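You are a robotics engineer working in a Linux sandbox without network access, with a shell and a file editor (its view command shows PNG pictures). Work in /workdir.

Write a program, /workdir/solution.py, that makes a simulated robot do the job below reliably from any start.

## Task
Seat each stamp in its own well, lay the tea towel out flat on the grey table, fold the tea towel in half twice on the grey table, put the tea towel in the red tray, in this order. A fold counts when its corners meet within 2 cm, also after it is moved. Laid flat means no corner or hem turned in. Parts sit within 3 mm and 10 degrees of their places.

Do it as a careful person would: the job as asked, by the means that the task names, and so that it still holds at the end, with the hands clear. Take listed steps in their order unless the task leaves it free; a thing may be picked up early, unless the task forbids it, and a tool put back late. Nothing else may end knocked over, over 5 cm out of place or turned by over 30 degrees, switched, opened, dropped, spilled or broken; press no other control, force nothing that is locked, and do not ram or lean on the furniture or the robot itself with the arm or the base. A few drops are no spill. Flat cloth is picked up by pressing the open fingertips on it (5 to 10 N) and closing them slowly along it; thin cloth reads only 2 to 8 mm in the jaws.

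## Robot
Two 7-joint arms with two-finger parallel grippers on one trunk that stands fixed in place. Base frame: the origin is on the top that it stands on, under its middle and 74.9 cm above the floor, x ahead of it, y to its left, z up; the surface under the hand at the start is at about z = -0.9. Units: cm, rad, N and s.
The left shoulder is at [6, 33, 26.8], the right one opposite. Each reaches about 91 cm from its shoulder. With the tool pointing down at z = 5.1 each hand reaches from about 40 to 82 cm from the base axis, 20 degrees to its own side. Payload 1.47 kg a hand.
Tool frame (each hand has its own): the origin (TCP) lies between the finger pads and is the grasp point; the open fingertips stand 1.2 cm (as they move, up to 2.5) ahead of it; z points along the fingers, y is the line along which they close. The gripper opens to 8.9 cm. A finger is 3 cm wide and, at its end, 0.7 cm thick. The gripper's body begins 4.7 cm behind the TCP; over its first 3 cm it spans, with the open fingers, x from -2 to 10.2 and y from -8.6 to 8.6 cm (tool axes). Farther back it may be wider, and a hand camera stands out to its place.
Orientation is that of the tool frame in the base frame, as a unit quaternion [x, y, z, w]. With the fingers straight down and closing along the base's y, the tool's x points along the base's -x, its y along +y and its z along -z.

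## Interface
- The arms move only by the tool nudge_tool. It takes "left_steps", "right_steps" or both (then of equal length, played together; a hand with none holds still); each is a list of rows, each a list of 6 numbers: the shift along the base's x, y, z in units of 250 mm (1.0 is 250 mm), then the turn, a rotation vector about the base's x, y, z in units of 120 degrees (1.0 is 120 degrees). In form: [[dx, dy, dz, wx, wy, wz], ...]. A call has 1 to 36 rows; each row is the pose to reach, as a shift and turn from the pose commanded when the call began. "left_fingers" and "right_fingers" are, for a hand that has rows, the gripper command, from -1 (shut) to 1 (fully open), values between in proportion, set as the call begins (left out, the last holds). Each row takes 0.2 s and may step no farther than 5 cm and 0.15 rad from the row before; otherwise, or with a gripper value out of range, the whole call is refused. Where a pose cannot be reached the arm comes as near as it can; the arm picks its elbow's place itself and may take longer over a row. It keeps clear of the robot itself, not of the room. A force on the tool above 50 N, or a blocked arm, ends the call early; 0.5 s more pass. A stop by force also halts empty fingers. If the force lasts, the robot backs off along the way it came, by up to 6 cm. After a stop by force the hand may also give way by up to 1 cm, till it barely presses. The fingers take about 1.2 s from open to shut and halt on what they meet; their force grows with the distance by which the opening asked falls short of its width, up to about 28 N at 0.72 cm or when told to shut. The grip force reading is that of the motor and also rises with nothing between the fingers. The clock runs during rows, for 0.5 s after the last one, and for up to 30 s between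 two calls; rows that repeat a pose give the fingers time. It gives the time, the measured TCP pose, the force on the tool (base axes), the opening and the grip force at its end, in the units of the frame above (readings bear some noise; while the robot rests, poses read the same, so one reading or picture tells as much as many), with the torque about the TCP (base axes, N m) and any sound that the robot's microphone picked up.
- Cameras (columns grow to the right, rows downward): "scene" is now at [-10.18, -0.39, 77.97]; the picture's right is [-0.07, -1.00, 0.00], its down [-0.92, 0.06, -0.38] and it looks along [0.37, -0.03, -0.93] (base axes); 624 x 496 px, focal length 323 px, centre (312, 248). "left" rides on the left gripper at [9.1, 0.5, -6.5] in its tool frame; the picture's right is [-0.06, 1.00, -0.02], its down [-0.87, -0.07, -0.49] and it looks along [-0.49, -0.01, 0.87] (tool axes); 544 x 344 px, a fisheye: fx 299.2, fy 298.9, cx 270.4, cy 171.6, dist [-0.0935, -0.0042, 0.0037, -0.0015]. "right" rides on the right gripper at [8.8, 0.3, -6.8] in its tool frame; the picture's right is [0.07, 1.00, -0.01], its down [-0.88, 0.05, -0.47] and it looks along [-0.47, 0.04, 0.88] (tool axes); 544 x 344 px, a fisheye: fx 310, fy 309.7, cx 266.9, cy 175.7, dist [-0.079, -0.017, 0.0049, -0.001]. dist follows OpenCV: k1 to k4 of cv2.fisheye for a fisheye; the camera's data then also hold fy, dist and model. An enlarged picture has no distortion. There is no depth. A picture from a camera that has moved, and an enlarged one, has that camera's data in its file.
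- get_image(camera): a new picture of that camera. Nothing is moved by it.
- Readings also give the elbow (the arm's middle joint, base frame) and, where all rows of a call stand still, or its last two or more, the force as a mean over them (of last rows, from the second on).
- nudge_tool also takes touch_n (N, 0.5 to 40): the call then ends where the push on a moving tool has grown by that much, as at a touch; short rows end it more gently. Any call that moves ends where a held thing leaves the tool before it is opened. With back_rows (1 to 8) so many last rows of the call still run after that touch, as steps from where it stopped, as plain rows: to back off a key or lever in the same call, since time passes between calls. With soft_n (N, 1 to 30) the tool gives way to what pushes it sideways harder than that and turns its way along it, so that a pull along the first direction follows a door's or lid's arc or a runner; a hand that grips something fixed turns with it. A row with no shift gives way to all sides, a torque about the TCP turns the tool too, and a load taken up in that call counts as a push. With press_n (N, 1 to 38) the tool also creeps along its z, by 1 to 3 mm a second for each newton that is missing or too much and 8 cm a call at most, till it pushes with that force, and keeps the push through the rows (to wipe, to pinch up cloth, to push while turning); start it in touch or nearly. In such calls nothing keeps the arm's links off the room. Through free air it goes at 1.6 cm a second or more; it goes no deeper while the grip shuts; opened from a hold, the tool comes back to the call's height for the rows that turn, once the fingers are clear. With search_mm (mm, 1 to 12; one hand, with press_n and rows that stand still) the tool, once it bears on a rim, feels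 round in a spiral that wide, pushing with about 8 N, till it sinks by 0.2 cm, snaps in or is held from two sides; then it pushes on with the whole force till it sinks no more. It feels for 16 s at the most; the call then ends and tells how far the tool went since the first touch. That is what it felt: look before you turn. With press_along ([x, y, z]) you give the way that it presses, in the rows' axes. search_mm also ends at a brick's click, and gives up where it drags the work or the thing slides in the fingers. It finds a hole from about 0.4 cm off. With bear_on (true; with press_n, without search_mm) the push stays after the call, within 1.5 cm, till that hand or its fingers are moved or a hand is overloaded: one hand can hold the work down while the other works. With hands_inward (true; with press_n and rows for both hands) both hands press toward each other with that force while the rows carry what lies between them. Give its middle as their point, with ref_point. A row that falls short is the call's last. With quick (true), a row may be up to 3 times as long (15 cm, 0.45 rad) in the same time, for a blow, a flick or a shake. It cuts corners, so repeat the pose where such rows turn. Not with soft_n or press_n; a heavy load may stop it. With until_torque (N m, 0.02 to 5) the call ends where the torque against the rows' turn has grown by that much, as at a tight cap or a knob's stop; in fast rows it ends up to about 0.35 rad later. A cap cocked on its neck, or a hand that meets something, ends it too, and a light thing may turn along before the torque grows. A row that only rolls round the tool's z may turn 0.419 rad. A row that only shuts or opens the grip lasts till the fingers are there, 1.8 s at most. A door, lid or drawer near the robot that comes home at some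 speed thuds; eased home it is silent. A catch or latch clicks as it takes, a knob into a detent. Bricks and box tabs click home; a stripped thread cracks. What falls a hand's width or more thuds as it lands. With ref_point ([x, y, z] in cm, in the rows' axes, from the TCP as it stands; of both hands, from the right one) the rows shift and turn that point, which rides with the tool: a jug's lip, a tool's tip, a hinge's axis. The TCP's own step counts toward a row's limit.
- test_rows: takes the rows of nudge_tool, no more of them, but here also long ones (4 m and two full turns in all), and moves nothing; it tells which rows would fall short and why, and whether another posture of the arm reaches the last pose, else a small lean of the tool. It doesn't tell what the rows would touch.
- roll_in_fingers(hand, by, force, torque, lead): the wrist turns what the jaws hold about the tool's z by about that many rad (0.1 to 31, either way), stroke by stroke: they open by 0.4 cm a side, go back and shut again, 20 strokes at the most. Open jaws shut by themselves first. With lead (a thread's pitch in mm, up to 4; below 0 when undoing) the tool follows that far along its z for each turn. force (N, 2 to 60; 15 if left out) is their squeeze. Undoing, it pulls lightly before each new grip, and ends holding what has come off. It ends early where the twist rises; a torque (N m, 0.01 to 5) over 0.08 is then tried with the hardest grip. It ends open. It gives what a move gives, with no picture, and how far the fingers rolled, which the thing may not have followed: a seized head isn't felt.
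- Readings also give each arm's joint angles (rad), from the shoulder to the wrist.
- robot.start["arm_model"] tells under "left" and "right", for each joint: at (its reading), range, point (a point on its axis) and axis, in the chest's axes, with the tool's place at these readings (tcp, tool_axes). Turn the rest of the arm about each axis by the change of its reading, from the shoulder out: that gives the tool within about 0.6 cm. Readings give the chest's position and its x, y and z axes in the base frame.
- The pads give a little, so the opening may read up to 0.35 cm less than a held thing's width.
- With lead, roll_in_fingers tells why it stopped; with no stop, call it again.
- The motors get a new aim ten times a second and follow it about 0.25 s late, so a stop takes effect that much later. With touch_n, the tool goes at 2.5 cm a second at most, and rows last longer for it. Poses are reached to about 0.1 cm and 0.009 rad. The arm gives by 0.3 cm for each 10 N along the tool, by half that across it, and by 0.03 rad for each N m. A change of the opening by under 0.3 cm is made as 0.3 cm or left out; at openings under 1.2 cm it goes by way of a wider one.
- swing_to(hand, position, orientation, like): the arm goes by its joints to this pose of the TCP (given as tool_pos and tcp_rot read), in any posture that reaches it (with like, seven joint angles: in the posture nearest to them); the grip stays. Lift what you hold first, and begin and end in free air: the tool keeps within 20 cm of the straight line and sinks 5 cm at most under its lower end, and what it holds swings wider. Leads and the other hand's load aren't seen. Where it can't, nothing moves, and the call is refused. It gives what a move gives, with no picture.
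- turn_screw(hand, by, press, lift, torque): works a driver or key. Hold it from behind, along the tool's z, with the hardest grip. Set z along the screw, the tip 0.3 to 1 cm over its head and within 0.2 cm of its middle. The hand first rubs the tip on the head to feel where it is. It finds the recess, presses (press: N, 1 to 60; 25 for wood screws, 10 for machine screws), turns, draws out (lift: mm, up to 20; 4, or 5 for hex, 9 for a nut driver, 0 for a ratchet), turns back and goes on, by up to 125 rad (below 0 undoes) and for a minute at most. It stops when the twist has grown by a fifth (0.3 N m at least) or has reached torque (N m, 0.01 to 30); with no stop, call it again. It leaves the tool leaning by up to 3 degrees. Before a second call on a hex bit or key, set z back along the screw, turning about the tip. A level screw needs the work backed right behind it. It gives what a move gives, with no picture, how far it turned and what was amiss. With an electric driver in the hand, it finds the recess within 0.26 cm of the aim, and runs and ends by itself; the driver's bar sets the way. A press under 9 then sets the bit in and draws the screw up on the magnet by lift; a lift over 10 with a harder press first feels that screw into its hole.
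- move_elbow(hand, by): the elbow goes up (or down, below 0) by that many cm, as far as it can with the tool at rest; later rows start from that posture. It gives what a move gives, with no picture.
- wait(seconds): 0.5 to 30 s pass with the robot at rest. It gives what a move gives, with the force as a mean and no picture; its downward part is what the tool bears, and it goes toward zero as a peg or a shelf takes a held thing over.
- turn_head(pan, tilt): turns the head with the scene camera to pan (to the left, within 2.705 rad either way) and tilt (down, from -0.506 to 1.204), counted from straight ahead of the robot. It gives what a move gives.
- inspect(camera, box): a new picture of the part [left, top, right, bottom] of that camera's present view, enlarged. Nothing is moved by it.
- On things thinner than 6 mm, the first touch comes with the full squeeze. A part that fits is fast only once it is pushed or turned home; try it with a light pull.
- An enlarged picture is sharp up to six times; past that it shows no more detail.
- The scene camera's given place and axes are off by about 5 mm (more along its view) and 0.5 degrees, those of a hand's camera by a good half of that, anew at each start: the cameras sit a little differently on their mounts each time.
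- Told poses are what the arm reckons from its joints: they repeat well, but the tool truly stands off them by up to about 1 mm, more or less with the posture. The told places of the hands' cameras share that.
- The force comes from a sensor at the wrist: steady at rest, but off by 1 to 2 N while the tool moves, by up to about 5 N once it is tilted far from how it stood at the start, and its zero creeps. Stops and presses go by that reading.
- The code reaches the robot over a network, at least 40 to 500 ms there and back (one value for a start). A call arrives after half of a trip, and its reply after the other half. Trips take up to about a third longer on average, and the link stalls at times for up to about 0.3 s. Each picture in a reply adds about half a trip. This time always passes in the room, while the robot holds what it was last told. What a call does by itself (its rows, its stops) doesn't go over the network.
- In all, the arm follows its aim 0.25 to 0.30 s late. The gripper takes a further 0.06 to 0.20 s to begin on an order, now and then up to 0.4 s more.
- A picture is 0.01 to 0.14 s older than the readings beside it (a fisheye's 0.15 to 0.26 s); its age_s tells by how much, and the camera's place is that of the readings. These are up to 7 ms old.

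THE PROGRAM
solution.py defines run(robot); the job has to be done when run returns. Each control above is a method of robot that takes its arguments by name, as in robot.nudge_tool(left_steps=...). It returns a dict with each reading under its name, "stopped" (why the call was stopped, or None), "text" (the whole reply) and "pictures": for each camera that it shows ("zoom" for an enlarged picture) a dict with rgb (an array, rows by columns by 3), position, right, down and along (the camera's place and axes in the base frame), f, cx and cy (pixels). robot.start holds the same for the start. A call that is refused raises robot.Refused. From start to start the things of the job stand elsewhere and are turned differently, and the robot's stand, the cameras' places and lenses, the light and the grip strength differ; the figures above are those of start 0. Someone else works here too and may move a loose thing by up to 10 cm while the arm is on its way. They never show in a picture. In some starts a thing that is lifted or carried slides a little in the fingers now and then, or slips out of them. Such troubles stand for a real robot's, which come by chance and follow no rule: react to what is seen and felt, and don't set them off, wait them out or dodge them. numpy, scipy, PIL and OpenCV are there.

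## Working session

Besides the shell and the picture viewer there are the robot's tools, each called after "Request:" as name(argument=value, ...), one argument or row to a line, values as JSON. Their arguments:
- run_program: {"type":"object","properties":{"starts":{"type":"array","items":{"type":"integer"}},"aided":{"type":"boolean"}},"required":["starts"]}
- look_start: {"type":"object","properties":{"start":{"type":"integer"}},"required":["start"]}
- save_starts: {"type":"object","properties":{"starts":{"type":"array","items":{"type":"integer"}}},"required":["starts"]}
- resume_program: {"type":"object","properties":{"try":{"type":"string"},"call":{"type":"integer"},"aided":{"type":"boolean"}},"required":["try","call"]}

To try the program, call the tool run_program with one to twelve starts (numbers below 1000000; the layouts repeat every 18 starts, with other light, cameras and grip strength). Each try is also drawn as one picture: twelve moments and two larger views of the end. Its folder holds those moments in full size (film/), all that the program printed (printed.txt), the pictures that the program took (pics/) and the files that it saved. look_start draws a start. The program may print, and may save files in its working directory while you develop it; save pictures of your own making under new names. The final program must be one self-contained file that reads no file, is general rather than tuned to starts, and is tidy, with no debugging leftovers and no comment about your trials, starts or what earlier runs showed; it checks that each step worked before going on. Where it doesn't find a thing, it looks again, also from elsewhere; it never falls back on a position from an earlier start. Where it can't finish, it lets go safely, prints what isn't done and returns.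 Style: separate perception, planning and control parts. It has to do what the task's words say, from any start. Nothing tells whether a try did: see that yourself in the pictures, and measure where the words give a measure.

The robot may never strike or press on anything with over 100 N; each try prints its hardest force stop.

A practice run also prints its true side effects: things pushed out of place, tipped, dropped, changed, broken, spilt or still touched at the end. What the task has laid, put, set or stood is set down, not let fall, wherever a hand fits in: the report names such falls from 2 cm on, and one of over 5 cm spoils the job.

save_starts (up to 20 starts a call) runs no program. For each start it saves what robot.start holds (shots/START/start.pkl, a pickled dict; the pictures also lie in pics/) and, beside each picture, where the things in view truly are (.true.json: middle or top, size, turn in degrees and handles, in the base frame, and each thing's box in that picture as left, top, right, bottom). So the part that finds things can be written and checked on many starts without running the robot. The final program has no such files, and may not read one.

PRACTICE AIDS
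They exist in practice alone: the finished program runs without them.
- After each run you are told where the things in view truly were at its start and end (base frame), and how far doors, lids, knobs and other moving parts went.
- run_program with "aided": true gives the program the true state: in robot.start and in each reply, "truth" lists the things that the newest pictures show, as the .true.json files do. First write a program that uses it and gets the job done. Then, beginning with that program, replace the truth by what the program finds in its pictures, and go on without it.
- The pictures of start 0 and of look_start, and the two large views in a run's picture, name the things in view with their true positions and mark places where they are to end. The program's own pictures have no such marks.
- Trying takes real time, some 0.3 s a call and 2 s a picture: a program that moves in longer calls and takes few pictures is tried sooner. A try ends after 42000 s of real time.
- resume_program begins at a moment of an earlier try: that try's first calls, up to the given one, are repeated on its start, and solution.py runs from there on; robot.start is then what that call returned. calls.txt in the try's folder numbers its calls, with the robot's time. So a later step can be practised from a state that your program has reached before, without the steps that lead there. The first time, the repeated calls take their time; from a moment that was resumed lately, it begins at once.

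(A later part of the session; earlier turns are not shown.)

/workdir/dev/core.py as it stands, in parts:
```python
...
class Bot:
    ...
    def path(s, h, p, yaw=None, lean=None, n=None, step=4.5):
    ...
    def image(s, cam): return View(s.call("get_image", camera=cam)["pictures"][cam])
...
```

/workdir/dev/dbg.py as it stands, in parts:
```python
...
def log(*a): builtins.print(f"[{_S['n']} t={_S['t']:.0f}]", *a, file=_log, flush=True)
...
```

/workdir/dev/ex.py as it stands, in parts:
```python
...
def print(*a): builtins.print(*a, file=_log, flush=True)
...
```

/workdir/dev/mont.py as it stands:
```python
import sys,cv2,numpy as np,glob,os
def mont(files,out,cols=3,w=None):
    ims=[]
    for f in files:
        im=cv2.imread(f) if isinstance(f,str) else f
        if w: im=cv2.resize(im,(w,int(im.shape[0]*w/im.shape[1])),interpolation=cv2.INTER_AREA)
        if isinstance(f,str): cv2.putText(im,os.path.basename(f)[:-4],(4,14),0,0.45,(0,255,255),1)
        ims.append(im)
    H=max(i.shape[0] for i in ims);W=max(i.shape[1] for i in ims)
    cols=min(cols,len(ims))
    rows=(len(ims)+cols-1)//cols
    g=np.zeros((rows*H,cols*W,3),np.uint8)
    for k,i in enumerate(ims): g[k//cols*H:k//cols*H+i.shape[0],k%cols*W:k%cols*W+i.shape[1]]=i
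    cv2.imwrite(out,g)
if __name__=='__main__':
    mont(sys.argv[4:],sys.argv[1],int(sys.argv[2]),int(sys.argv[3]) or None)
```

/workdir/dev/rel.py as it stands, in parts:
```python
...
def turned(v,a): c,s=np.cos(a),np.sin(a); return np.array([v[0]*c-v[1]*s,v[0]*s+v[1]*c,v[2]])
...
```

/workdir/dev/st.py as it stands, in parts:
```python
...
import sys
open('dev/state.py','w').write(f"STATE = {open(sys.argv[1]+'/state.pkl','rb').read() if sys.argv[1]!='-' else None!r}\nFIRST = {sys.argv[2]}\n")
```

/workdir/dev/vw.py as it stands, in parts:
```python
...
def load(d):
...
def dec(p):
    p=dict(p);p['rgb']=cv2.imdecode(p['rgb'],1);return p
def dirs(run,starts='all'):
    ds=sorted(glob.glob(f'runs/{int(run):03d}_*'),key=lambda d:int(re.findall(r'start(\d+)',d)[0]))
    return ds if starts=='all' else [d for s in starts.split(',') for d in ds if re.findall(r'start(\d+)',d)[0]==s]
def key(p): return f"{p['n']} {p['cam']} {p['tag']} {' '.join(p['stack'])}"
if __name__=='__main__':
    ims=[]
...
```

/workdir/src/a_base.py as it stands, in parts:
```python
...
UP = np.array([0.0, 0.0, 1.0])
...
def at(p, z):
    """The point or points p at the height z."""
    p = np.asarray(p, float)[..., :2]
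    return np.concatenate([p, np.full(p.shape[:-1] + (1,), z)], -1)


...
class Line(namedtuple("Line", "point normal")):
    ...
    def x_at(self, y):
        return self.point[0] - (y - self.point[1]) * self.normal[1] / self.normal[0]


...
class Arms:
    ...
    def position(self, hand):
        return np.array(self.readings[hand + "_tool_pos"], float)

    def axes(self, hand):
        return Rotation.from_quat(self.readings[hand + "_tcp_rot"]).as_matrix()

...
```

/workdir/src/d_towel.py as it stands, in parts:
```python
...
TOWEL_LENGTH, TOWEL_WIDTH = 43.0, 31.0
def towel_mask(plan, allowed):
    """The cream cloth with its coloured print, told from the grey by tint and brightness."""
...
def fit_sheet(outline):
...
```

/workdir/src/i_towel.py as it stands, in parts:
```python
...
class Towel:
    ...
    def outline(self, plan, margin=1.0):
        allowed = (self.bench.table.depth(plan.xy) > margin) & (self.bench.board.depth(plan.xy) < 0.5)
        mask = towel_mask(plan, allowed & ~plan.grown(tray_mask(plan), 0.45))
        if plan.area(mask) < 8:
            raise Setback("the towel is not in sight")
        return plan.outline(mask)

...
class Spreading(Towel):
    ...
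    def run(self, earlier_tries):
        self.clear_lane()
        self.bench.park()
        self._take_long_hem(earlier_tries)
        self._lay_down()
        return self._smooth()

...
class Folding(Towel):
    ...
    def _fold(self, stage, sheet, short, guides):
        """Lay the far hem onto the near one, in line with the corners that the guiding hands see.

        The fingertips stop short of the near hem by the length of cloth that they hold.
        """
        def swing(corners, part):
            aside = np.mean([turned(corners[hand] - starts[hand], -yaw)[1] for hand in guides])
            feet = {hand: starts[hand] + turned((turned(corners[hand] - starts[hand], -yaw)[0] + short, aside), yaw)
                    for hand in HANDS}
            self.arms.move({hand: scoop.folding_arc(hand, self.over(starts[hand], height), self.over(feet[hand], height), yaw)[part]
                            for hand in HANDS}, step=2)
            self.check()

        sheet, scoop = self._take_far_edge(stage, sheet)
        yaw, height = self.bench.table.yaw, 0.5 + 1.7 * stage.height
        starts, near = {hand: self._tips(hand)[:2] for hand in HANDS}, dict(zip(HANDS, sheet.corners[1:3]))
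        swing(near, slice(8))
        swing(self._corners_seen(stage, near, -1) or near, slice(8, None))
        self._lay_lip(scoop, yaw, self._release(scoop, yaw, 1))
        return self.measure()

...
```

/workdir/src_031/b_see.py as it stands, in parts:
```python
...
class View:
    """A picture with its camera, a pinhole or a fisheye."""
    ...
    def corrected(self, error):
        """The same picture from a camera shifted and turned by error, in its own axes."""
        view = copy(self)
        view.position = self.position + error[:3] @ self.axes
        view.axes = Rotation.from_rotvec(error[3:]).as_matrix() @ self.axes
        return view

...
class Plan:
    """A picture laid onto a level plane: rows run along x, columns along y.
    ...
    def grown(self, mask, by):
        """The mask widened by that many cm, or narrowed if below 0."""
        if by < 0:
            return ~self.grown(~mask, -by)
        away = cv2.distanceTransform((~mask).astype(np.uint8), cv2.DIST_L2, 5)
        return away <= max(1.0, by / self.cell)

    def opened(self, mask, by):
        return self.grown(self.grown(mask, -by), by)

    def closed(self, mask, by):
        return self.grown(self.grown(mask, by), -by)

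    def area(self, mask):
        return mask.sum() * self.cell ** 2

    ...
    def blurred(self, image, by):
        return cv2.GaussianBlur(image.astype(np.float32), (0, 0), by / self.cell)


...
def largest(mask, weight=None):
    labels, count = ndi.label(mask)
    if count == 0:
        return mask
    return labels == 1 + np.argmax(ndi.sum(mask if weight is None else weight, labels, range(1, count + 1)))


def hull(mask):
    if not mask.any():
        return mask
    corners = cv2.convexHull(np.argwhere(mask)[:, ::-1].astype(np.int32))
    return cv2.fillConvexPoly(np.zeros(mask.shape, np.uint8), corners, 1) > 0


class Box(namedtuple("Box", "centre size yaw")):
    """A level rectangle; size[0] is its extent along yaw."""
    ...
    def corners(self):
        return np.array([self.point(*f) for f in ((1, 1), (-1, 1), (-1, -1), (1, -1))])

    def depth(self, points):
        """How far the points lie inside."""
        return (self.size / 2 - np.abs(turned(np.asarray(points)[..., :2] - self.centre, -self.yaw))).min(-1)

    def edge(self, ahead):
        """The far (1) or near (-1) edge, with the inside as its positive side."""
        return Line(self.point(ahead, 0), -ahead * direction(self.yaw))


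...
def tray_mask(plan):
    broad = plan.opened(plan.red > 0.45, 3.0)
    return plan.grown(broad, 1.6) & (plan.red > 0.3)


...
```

View /workdir/out/m.png

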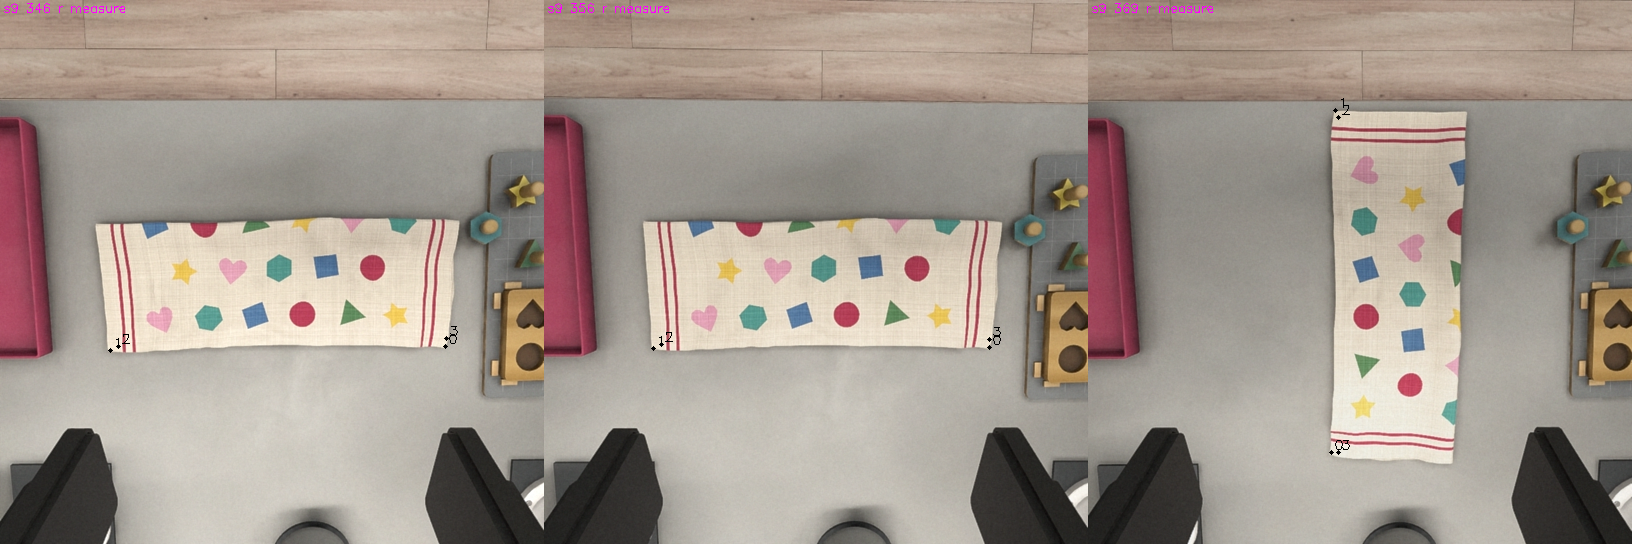

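```bash
cd /workdir && cat dev/lib.py dev/dbg.py; sed -n 1,175p src/b_see.py
```

```text
import sys,glob,pickle,re
sys.path.insert(0,'/workdir/dev')
from mont import mont
for _f in sorted(glob.glob('/workdir/src/*.py')): exec(compile(open(_f).read(),_f,'exec'))
np.set_printoptions(precision=2,suppress=True,linewidth=200)
S7=[0,1,2,3,4,6,7,9,11,13,14,15]
def d7(s):
    D=pickle.load(open(f'/workdir/runs/007_start{s}/data.pkl','rb')); T={}
    for t in D['truth']: T.setdefault(t['name'],t)
    return D['views'],T
NAMES=dict(star='yellow star stamp',triangle='green triangle stamp',round='red round stamp',square='blue square stamp',hexagon='teal hexagon stamp',heart='pink heart stamp')

# ---- dev wrappers
import builtins, pickle, traceback, time as _time
_log = open("log.txt", "a")
np.set_printoptions(precision=2, suppress=True, linewidth=200)
_S = dict(n=0, truth={}, t=0, views=[], tag="")
def log(*a): builtins.print(f"[{_S['n']} t={_S['t']:.0f}]", *a, file=_log, flush=True)
def _keep(r):
    for t in r.get("truth") or []: _S["truth"][(t["name"], "top" in t)] = t
def thing(name, top=None):
    T = _S["truth"]
    return T.get((name, bool(top))) or T.get((name, not top))
_call0 = Arms.call
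def _call(self, name, **k):
    if _S["n"] == 0: _keep(self.robot.start)
    before = {a: b for a, b in self.readings.items() if a.startswith(("left", "right"))}
    r = _call0(self, name, **k)
    if "left_tool_pos" in r:
        with open("moves.pkl", "ab") as f: pickle.dump(dict(n=_S["n"] + 1, name=name, args=k, before=before, after={a: b for a, b in r.items() if a.startswith(("left", "right", "t", "stopped")) and a != "truth"}), f)
    _S["n"] += 1; _keep(r); _S["t"] = r.get("t", _S["t"])
    if r.get("stopped") and "touch_n" not in k: log("  STOP", r["stopped"])
    if name == "inspect":
        p = dict(r["pictures"]["zoom"]); p["rgb"] = cv2.imencode(".png", np.asarray(p["rgb"]))[1]
        st = [f.name for f in traceback.extract_stack()[-7:-2]]
        p.update(n=_S["n"], cam=k["camera"], truth={a[0]: b for a, b in _S["truth"].items()}, stack=st, tag=_S["tag"],
                 readings={a: b for a, b in self.readings.items() if a.startswith(("left", "right"))})
        with open("views.pkl", "ab") as f: pickle.dump(p, f)
    return r
Arms.call = _call
_move0 = Arms.move
def _move(self, routes, *a, **k):
    s = _move0(self, routes, *a, **k)
    if not s and "press_n" not in k:
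        for h, r in routes.items():
            g = r if isinstance(r, Pose) else r[-1]
            if norm(self.position(h) - g.position) > 0.6 or (g.yaw is not None and abs(wrap(self.yaw(h) - g.yaw)) > 0.1):
                log("  SHORT", h, np.array(g.position), g.yaw, "at", self.position(h), round(self.yaw(h), 2), traceback.extract_stack()[-2].name, traceback.extract_stack()[-3].name)
    return s
Arms.move = _move
def towel_log(tag):
    t = thing("tea towel")
    if t: log(tag, "TRUE", t["own_corners"], t["lies_open"], t["top_z"])
_init0 = Arms.__init__
def _init(self, robot):
    if "arm_model" not in robot.start:
        r = dict(robot.wait(seconds=0.5)); r["arm_model"] = {'left': {'at': [0.65747, 0.05568, 0.19268, 1.67936, -0.0096, 1.40621, -2.29179], 'range': [[-3.05433, 3.05433], [-2.02458, 2.05949], [-3.05433, 3.05433], [-0.05236, 3.15905], [-3.05433, 3.05433], [-1.65806, 3.10669], [-3.05433, 3.05433]], 'point': [[6.0, 33.0, 0.0], [6.0, 33.0, 0.0], [7.29, 32.0, 29.26], [10.75, 28.06, 28.97], [33.91, 1.74, 31.05], [33.91, 1.74, 31.05], [38.91, -3.99, 21.36]], 'axis': [[0.0, 0.0, -1.0], [0.6111, 0.7916, 0.0], [-0.0441, 0.0341, -0.9984], [0.7511, 0.6601, -0.0107], [-0.65, 0.7423, 0.1626], [0.7522, 0.6589, -0.0012], [0.0001, 0.0017, 1.0]], 'slides': [False, False, False, False, False, False, False], 'tcp': [38.91, -4.01, 6.38], 'tool_axes': [[-1.0, 0.0016, 0.0001], [0.0016, 1.0, -0.0017], [-0.0001, -0.0017, -1.0]]}, 'right': {'at': [-1.01508, -0.46391, 0.53756, 2.215, 0.23824, 1.33954, 2.56092], 'range': [[-3.05433, 3.05433], [-2.02458, 2.05949], [-3.05433, 3.05433], [-0.05236, 3.15905], [-3.05433, 3.05433], [-1.65806, 3.10669], [-3.05433, 3.05433]], 'point': [[6.0, -33.0, 0.0], [6.0, -33.0, 0.0], [-0.92, -21.86, 26.21], [3.49, -23.87, 28.22], [33.81, -41.58, 27.69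], [33.81, -41.58, 27.69], [40.16, -45.75, 17.99]], 'axis': [[0.0, 0.0, 1.0], [0.8495, 0.5276, 0.0], [-0.2361, 0.3802, 0.8943], [0.4881, 0.8422, -0.2291], [0.8137, -0.5341, -0.2296], [0.5488, 0.8359, 0.0005], [-0.0001, 0.0007, -1.0]], 'slides': [False, False, False, False, False, False, False], 'tcp': [40.16, -45.74, 3.01], 'tool_axes': [[-1.0, 0.0002, 0.0001], [0.0002, 1.0, 0.0007], [-0.0001, 0.0007, -1.0]]}}
        robot.start.update(r)
    _init0(self, robot)
Arms.__init__ = _init

NAMES=dict(star='yellow star stamp',triangle='green triangle stamp',round='red round stamp',square='blue square stamp',hexagon='teal hexagon stamp',heart='pink heart stamp')
def _sb(self, *a):
    Exception.__init__(self, *a); log("SETBACK", *a, [f.name for f in traceback.extract_stack()[-4:-1]])
Setback.__init__ = _sb
# ======================================================================================
# Perception: cameras
# ======================================================================================

class View:
    """A picture with its camera, a pinhole or a fisheye."""

    def __init__(self, picture):
        self.rgb = np.asarray(picture["rgb"])
        self.position = np.array(picture["position"], float)
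        self.axes = np.array([picture["right"], picture["down"], picture["along"]], float)
        self.focal = np.array([picture["f"], picture.get("fy", picture["f"])], float)
        self.centre = np.array([picture["cx"], picture["cy"]], float)
        self.dist = picture["dist"] if picture.get("model") == "fisheye" else None

    def corrected(self, error):
        """The same picture from a camera shifted and turned by error, in its own axes."""
        view = copy(self)
        view.position = self.position + error[:3] @ self.axes
        view.axes = Rotation.from_rotvec(error[3:]).as_matrix() @ self.axes
        return view

    def project(self, points):
        q = (np.asarray(points, float) - self.position) @ self.axes.T
        if self.dist is None:
            return q[..., :2] / np.maximum(q[..., 2:], 1e-3) * self.focal + self.centre
        angle = np.arctan2(norm(q[..., :2]), q[..., 2])
        bent = angle * (1 + sum(k * np.minimum(angle, 1.2) ** (2 * i + 2) for i, k in enumerate(self.dist)))
        return unit(q[..., :2]) * bent[..., None] * self.focal + self.centre

    def shows(self, points, margin=2):
        pixels = self.project(points)
        return ((pixels > margin) & (pixels < np.array(self.rgb.shape[1::-1]) - 1 - margin)).all(-1)

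    def slide(self, points, z):
        """Where the lines of sight through the points meet the height z."""
        sight = np.asarray(points, float) - self.position
        return self.position + sight * (z - self.position[2]) / sight[..., 2:]


class Cameras:
    """Takes enlarged pictures of places given in the base frame."""

    def __init__(self, arms):
        self.arms = arms
        self.whole = {}
        self.errors = {}      # how each camera is off on its mount, once that is measured
        self.greys = {}       # the table's colour as each camera sees it
        for name in ("scene",) + HANDS:
            view = self.whole[name] = View(arms.call("get_image", camera=name)["pictures"][name])
            if name in HANDS:
                view.position = (view.position - arms.position(name)) @ arms.axes(name)
                view.axes = view.axes @ arms.axes(name)

    def look(self, name, centre, reach):
        """A picture of all within reach (one figure, or one each for x and y) of centre."""
        self.arms.call("wait", seconds=0.5)       # pictures lag, so the arm must have settled
        points = centre + at(direction(np.linspace(0, 2 * np.pi, 17)) * reach, 0.0)
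        if name in HANDS:
            points = (points - self.arms.position(name)) @ self.arms.axes(name)
        whole = self.whole[name]
        pixels, size = whole.project(points), np.array(whole.rgb.shape[1::-1])
        low = np.clip(pixels.min(0), 0, size - 40)
        high = np.clip(pixels.max(0), low + 40, size)
        box = [int(v) for v in (*low, *high)]
        view = View(self.arms.call("inspect", camera=name, box=box)["pictures"]["zoom"])
        return view.corrected(self.errors.get(name, np.zeros(6)))

    def plan(self, name, centre, reach, cell):
        """The same as a plan. Wide views renew the table's colour, close ones rely on it."""
        plan = Plan(self.look(name, centre, reach), centre, reach, cell, self.greys.get(name), cell > 0.06)
        self.greys.setdefault(name, plan.grey)
        return plan


class Plan:
    """A picture laid onto a level plane: rows run along x, columns along y.

    yellow and red are colour ratios counted from the table's grey, so that shade and the
    camera's cast drop out.
    """

    def __init__(self, view, centre, reach, cell, grey=None, renew=True):
        self.view, self.cell, self.z = view, cell, centre[2]
        self.low, high = centre[:2] - reach, centre[:2] + reach
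        ticks = [np.arange(self.low[i], high[i], cell) for i in (0, 1)]
        self.xy = np.stack(np.meshgrid(*ticks, indexing="ij"), -1)
        points = at(self.xy, self.z)
        pixels = view.project(points).astype(np.float32)
        smooth = cv2.GaussianBlur(view.rgb.astype(np.float32), (0, 0), 0.6)
        self.rgb = cv2.remap(smooth, pixels[..., 0], pixels[..., 1], cv2.INTER_LINEAR)
        self.light = self.rgb.max(-1)
        self.shown = view.shows(points)
        self.seen = self.shown & (self.light > 45)
        yellow, red = chroma(self.rgb)
        self.grey = self._commonest_grey(yellow, red, grey) if renew or grey is None else grey
        self.yellow, self.red = yellow - self.grey[0], red - self.grey[1]

    def _commonest_grey(self, yellow, red, expected):
        pale = self.seen & (np.abs(yellow) < 0.4) & (np.abs(red) < 0.25) & (self.light < 250)
        if expected is not None:
            pale &= np.abs(yellow - expected[0]) < 0.022
        if pale.sum() < 200:
            return expected or (0.0, 0.0)
        counts, edges = np.histogram(yellow[pale], 160, (-0.4, 0.4))
        peak = edges[ndi.gaussian_filter1d(counts.astype(float), 1).argmax()] + 0.0025
        near = pale & (np.abs(yellow - peak) < 0.015)
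        return np.median(yellow[near]), np.median(red[near])

    def sample(self, image, points):
        index = (np.asarray(points)[..., :2] - self.low) / self.cell
        values = ndi.map_coordinates(image.astype(np.float32), index.reshape(-1, 2).T, order=1)
        return values.reshape(index.shape[:-1])

    def grown(self, mask, by):
        """The mask widened by that many cm, or narrowed if below 0."""
        if by < 0:
            return ~self.grown(~mask, -by)
        away = cv2.distanceTransform((~mask).astype(np.uint8), cv2.DIST_L2, 5)
        return away <= max(1.0, by / self.cell)

    def opened(self, mask, by):
        return self.grown(self.grown(mask, -by), by)

    def closed(self, mask, by):
        return self.grown(self.grown(mask, by), -by)

    def area(self, mask):
        return mask.sum() * self.cell ** 2

    def outline(self, mask, spacing=0.1):
        """The anticlockwise outline of the mask's largest part."""
        contours = cv2.findContours(mask.astype(np.uint8), cv2.RETR_EXTERNAL, cv2.CHAIN_APPROX_NONE)[0]
        line = max(contours, key=cv2.contourArea)[:, 0, ::-1] * self.cell + self.low
        line = ndi.gaussian_filter1d(line, 1.0, axis=0, mode="wrap")
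        return resampled(line if cross(line, np.roll(line, -1, 0)).sum() > 0 else line[::-1], spacing)

    def parts(self, mask, least, most=np.inf):
        """The mask's connected parts whose area lies between these bounds."""
        labels = ndi.label(mask)[0]
        areas = np.bincount(labels.ravel()) * self.cell ** 2
        return [labels == i for i in range(1, len(areas)) if least < areas[i] < most]

    def blurred(self, image, by):
        return cv2.GaussianBlur(image.astype(np.float32), (0, 0), by / self.cell)


def chroma(rgb):
    log = np.log(rgb + 4.0)
    return (log[..., 0] + log[..., 1]) / 2 - log[..., 2], log[..., 0] - log[..., 1]


def resampled(loop, spacing):
    loop = np.vstack([loop, loop[:1]])
    along = np.r_[0, np.cumsum(norm(np.diff(loop, axis=0)))]
    ticks = np.arange(0, along[-1], spacing)
    return np.c_[np.interp(ticks, along, loop[:, 0]), np.interp(ticks, along, loop[:, 1])]


def largest(mask, weight=None):
    labels, count = ndi.label(mask)
    if count == 0:
        return mask
    return labels == 1 + np.argmax(ndi.sum(mask if weight is None else weight, labels, range(1, count + 1)))


def hull(mask):
    if not mask.any():
        return mask
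    corners = cv2.convexHull(np.argwhere(mask)[:, ::-1].astype(np.int32))
    return cv2.fillConvexPoly(np.zeros(mask.shape, np.uint8), corners, 1) > 0


class Box(namedtuple("Box", "centre size yaw")):
    """A level rectangle; size[0] is its extent along yaw."""
```

```bash
cd /workdir && cat > dev/mk.py <<'EOF'
"""mk.py RUN s:n,s:n [cols]: measure plans with the mask's outline, and the yellow map"""
import sys; sys.path.insert(0,'dev')
from lib import *
import vw
def measure_plan(d,p):
    t,bo,z,errors,greys=pickle.load(open(d+'/state.pkl','rb')); table,board=Box(*t),Box(*bo)
    lane=max(board.corners()[:,1].max()+TOWEL_LENGTH/2+3.5,0)
    c=(table.edge(1).x_at(lane),lane)+turned((-21,20*table.yaw),table.yaw)
    v=View(vw.dec(p)).corrected(errors.get(p['cam'],np.zeros(6)))
    plan=Plan(v,at(c,z+0.3),np.array([27,28]),0.1,greys[p['cam']],True)
    allowed=(table.depth(plan.xy)>0.2)&(board.depth(plan.xy)<0.5)&~plan.grown(tray_mask(plan),0.45)
    return plan,allowed
def draw(plan,mask):
    im=np.ascontiguousarray(plan.rgb.astype(np.uint8)[...,::-1])
    cv2.drawContours(im,cv2.findContours(mask.astype(np.uint8),cv2.RETR_EXTERNAL,cv2.CHAIN_APPROX_NONE)[0],-1,(0,160,0),1)
    return np.ascontiguousarray(im[::-1,::-1])
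if __name__=='__main__':
    ims=[]
    for item in sys.argv[2].split(','):
        s,n=item.split(':'); d=vw.dirs(sys.argv[1],s)[0]
        p=[p for p in vw.load(d) if p['n']==int(n)][0]
        plan,allowed=measure_plan(d,p); mask=towel_mask(plan,allowed); sh=fit_sheet(plan.outline(mask))
        print(item,plan.grey,sh.sides,sh.gaps,round(sh.dent,2))
        im=draw(plan,mask); cv2.putText(im,item,(3,12),0,0.42,(255,0,255),1); ims.append(im)
        if len(sys.argv)>4: ims.append(cv2.applyColorMap(np.uint8(np.clip(plan.yellow*1500+80,0,255))[::-1,::-1],cv2.COLORMAP_JET))
    mont(ims,'out/m.png',int(sys.argv[3]) if len(sys.argv)>3 else 3)
EOF
python3 dev/mk.py 37 9:369 2 y
```

```text
9:369 (np.float32(0.05898714), np.float32(0.022567749)) [43.47 10.34 43.95 18.83] [3.11 1.14 0.47 0.06] 7.77
```

View /workdir/out/m.png

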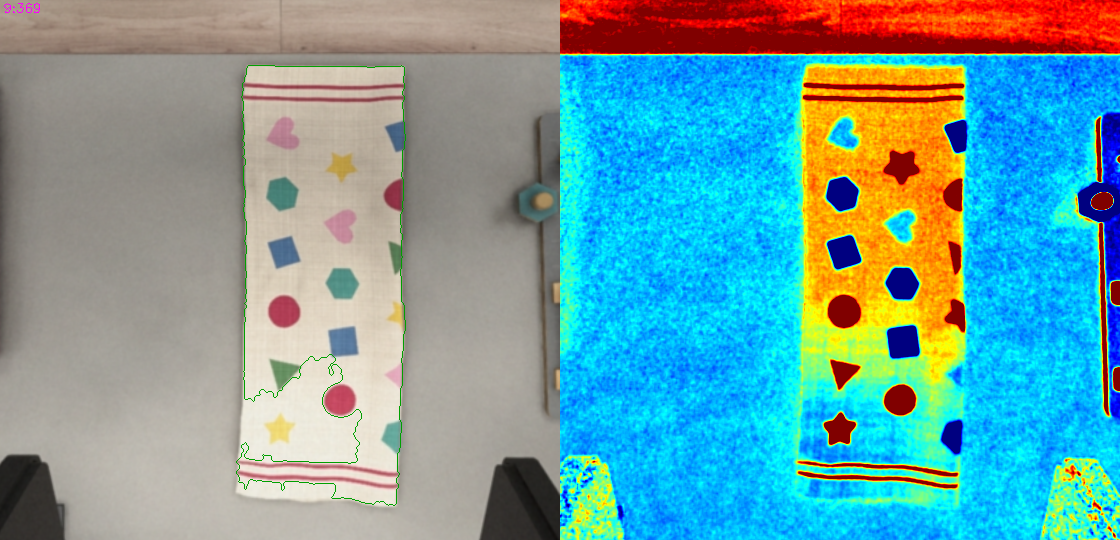

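```bash
cd /workdir && nproc && ls -d runs/* | sed 's/_start.*//' | uniq -c | tr '\n' ' ' && cat > dev/ds.py <<'EOF'
"""collect plans used for the towel's outline -> out/ds/*.pkl (view dict + plan parameters)"""
import sys,os; sys.path.insert(0,'dev')
from lib import *
import vw
os.makedirs('out/ds',exist_ok=True)
for run in sys.argv[1:]:
    for d in vw.dirs(run):
        if not os.path.exists(d+'/state.pkl'): continue
        t,bo,z,errors,greys=pickle.load(open(d+'/state.pkl','rb')); table,board=Box(*t),Box(*bo)
        lane=max(board.corners()[:,1].max()+TOWEL_LENGTH/2+3.5,0); out=[]
        for p in vw.load(d):
            st=p['stack']; v=View(vw.dec(p))
            mid=v.position+v.axes[2]*(z-v.position[2])/v.axes[2][2]
            if 'measure' in st: a=('measure',at((table.edge(1).x_at(lane),lane)+turned((-21,20*table.yaw),table.yaw),z+0.3),np.array([27,28]),0.1,0.2)
            elif '_corners_seen' in st: a=('corner',mid+0.4*UP,8,0.06,0.2)
            elif '_take' in st: a=('take',mid+0.1*UP,10,0.08,1.0)
            elif p['cam']=='scene' and '_take_long_hem' in st: a=('look',at((37,lane+2),z),np.array([29,33]),0.125,1.0)
            else: continue
            out.append((f"{int(run)}:{d.split('start')[1]}:{p['n']}",p,a,t,bo,errors.get(p['cam'],np.zeros(6)),greys[p['cam']]))
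        pickle.dump(out,open(f"out/ds/{os.path.basename(d)}.pkl",'wb'))
EOF
python3 dev/ds.py 31 37; ls out/ds | wc -l
cat > dev/dl.py <<'EOF'
import sys; sys.path.insert(0,'dev')
from lib import *
import vw
def plan_of(item):
    name,p,(kind,c,reach,cell,margin),t,bo,err,grey=item
    plan=Plan(View(vw.dec(p)).corrected(err),c,reach,cell,grey,cell>0.06)
    return plan,(Box(*t).depth(plan.xy)>margin)&(Box(*bo).depth(plan.xy)<0.5)&~plan.grown(tray_mask(plan),0.45)
def files(pat='*'): return sorted(glob.glob(f'out/ds/{pat}.pkl'))
def draw(plan,masks,label,w=400):
    im=np.ascontiguousarray(plan.rgb.astype(np.uint8)[...,::-1])
    for mask,col in zip(masks,((0,160,0),(255,0,0))):
        cv2.drawContours(im,cv2.findContours(mask.astype(np.uint8),cv2.RETR_EXTERNAL,cv2.CHAIN_APPROX_NONE)[0],-1,col,1)
    im=cv2.resize(np.ascontiguousarray(im[::-1,::-1]),(w,w),interpolation=cv2.INTER_AREA); cv2.putText(im,label,(3,12),0,0.42,(255,0,255),1); return im
EOF
cat > dev/t15.py <<'EOF'
from dl import *
for f in files():
    rows=[]
    for it in pickle.load(open(f,'rb')):
        if it[2][0]!='measure': continue
        plan,allowed=plan_of(it); m=towel_mask(plan,allowed); b=plan.blurred(plan.rgb.mean(-1),0.3)
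        tab=plan.grown(allowed&plan.seen&~hull(m),-1.5); cream=m&(plan.yellow>0.04)&(plan.yellow<0.25)&(np.abs(plan.red)<0.1)
        rows.append((np.median(b[tab]),np.percentile(b[tab],99.5),np.median(b[cream]),np.percentile(b[m],99.5)))
    if rows: r=np.array(rows); print(f[7:-4],len(r),'table med',r[:,0].mean().round(),'peak',r[:,1].max().round(),'cream',r[:,2].min().round(),r[:,2].max().round(),'top',r[:,3].max().round(), 'peak/cream',(r[:,1]/r[:,2]).max().round(2))
EOF
python3 dev/t15.py
```

```text
2
      1 runs/002       1 runs/003       1 runs/005       4 runs/006      12 runs/007       6 runs/008       8 runs/009       8 runs/010       8 runs/011       1 runs/012       1 runs/013       1 runs/014       1 runs/015       1 runs/016       1 runs/017       1 runs/018       4 runs/019       6 runs/020       7 runs/021       8 runs/022      12 runs/023      10 runs/024      10 runs/025       1 runs/026       1 runs/027       1 runs/028       1 runs/029       1 runs/030      12 runs/031       1 runs/032       1 runs/033       1 runs/034       1 runs/035       1 runs/036      12 runs/037 12
037_start0 11 table med 165.0 peak 194.0 cream 191.0 229.0 top 243.0 peak/cream 0.95
037_start1 10 table med 172.0 peak 194.0 cream 206.0 234.0 top 245.0 peak/cream 0.85
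037_start10 15 table med 172.0 peak 204.0 cream 210.0 244.0 top 254.0 peak/cream 0.88
037_start12 11 table med 194.0 peak 221.0 cream 198.0 227.0 top 239.0 peak/cream 1.0
037_start14 10 table med 173.0 peak 214.0 cream 191.0 220.0 top 234.0 peak/cream 1.02
037_start15 10 table med 182.0 peak 214.0 cream 187.0 211.0 top 231.0 peak/cream 1.08
037_start17 13 table med 198.0 peak 226.0 cream 187.0 233.0 top 244.0 peak/cream 1.07
037_start3 13 table med 165.0 peak 208.0 cream 196.0 231.0 top 251.0 peak/cream 0.93
037_start5 16 table med 148.0 peak 172.0 cream 172.0 200.0 top 219.0 peak/cream 0.95
037_start9 11 table med 175.0 peak 206.0 cream 182.0 217.0 top 244.0 peak/cream 1.01
```

```bash
cd /workdir && python3 - <<'EOF'
import re
s=open('dev/ds.py').read()
s=s.replace("""        if not os.path.exists(d+'/state.pkl'): continue
        t,bo,z,errors,greys=pickle.load(open(d+'/state.pkl','rb')); table,board=Box(*t),Box(*bo)
""","""        if os.path.exists(d+'/state.pkl'): t,bo,z,errors,greys=pickle.load(open(d+'/state.pkl','rb'))
        else:
            l=[l for l in open(d+'/log.txt') if 'TABLE' in l]
            if not l: continue
            x=[float(a) for a in re.findall(r'-?\\d+\\.\\d*(?:e-?\\d+)?',l[0].split('TABLE')[1].replace('float64','').replace('float32',''))]
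            z,t,bo,errors,greys=x[0],(np.array(x[1:3]),np.array(x[3:5]),x[5]),(np.array([40,-40.]),np.array([30,26.]),0.),{},dict.fromkeys(('left','right','scene'))
        table,board=Box(*t),Box(*bo)
""")
s=s.replace("            out.append(","            if greys[p['cam']] is None: greys[p['cam']]=[Plan(View(vw.dec(q)),np.array([38,0,z]),np.array([20,50]),0.25).grey for q in vw.load(d) if q['cam']==p['cam']][0]\n            out.append(")
s=s.replace("[Plan(View(vw.dec(q)),np.array([38,0,z]),np.array([20,50]),0.25).grey for q in vw.load(d) if q['cam']==p['cam']][0]","next(Plan(View(vw.dec(q)),np.array([38,0,z]),np.array([20,50]),0.25).grey for q in vw.load(d) if q['cam']==p['cam'])")
open('dev/ds.py','w').write(s)
EOF
python3 dev/ds.py 31 25 24 23; ls out/ds | wc -l
cat > dev/t16.py <<'EOF'
from dl import *
old=towel_mask
def new(plan, allowed):
    allowed = allowed & plan.seen
    cream = plan.opened(allowed & (plan.yellow > 0.04) & (plan.yellow < 0.25) & (np.abs(plan.red) < 0.1), 0.4)
    if not cream.any():
        return cream
    tint = np.hypot(np.where(plan.yellow > 0, plan.yellow, 0.4 * plan.yellow), 0.6 * plan.red)
    bright = np.log(plan.rgb.mean(-1) + 4)
    white = (plan.light > 250) | washed_out(plan, allowed & (tint < 0.045), bright, np.median(bright[cream]))
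    bare = plan.closed(allowed & (tint < 0.025) & ~white, plan.cell) & ~plan.grown(cream, 2.5)

    def spread(image):
        small = cv2.resize(image.astype(np.float32), None, fx=plan.cell, fy=plan.cell, interpolation=cv2.INTER_AREA)
        return cv2.GaussianBlur(small, (0, 0), 5)

    usual = bright[bare].mean() if bare.any() else bright.max()
    ground = cv2.resize((spread(bright * bare) + 1e-4 * usual) / (spread(bare) + 1e-4), bright.shape[::-1])
    score = tint / 0.045 + np.clip((bright - ground - 0.04) / 0.12, -0.3, 0.75) + 0.5 * white
    mask = plan.closed(plan.opened(allowed & (score > 1), plan.cell), 0.25)
    return ndi.binary_fill_holes(largest(mask, cream))
def washed_out(plan, pale, bright, usual):
    labels, count = ndi.label(pale & (ndi.gaussian_gradient_magnitude(bright, 0.15/plan.cell) < 0.1*plan.cell))
    darker = np.bincount(labels.ravel(), (bright < usual).ravel()) / np.bincount(labels.ravel())
    return plan.grown((labels > 0) & (darker < 0.1)[labels], 0.3)
ims=[];N=0
for f in files(sys.argv[1]):
    for it in pickle.load(open(f,'rb')):
        plan,allowed=plan_of(it); a,b=old(plan,allowed),new(plan,allowed); N+=1
        d=plan.area(plan.opened(a^b,0.2))
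        if d>0.5: ims.append((d,draw(plan,(a,b),f"{it[0]} {it[2][0]} {d:.1f}",330)))
print(N,len(ims)); ims.sort(key=lambda x:-x[0]); mont([i for _,i in ims[:20]],'out/m.png',5)
EOF
time python3 dev/t16.py '*'
```

```text
24
625 31
real	1m3.567s
user	1m3.465s
sys	0m0.906s
```

View /workdir/out/m.png

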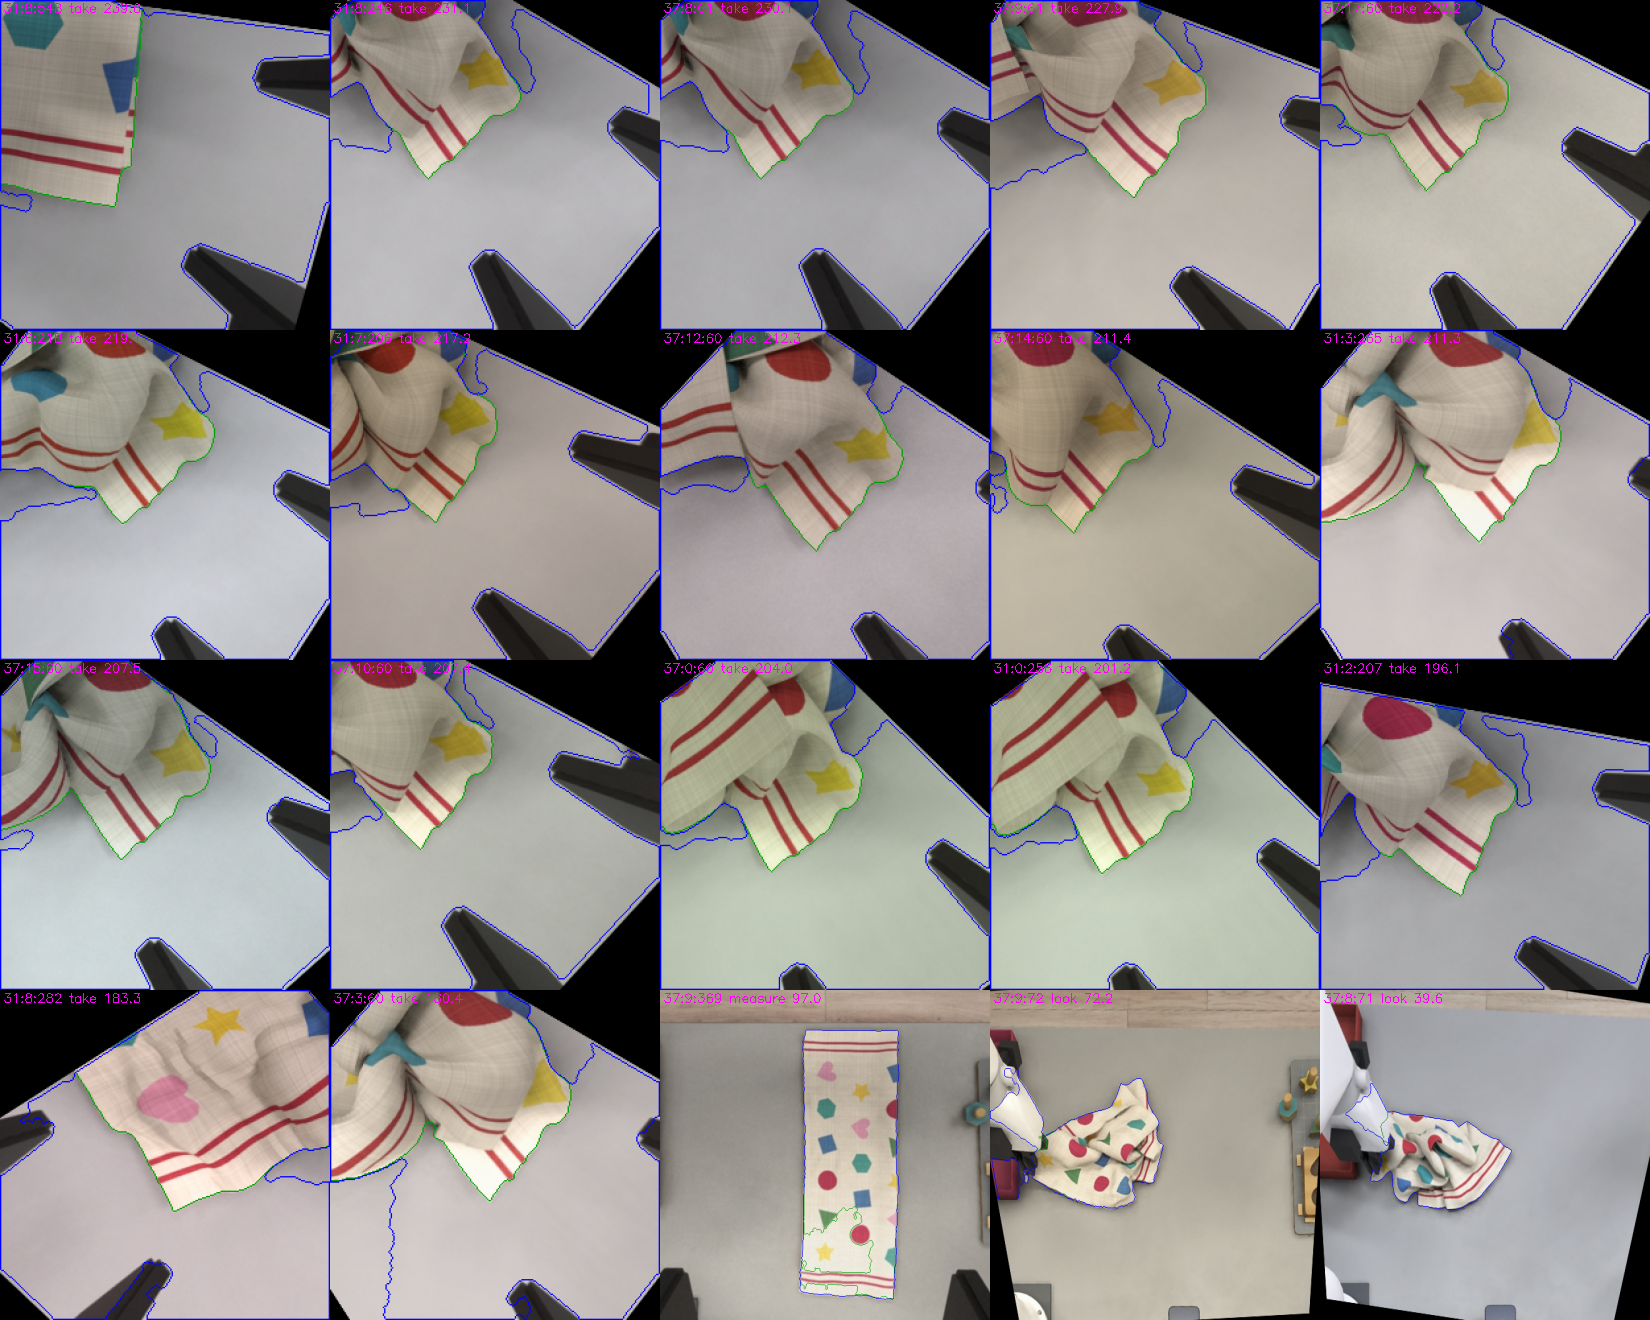

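```bash
cd /workdir && sed -i 's/np.median(bright\[cream\]))/max(np.percentile(bright[cream], 85), np.log(215)))/; s/    return plan.grown((labels > 0) & (darker < 0.1)\[labels\], 0.3)/    return plan.grown((labels > 0) \& (darker < 0.1)[labels] \& ~largest(labels > 0), 0.3)/' dev/t16.py && time python3 dev/t16.py '*'
```

```text
625 10
real	1m5.632s
user	1m5.510s
sys	0m0.935s
```

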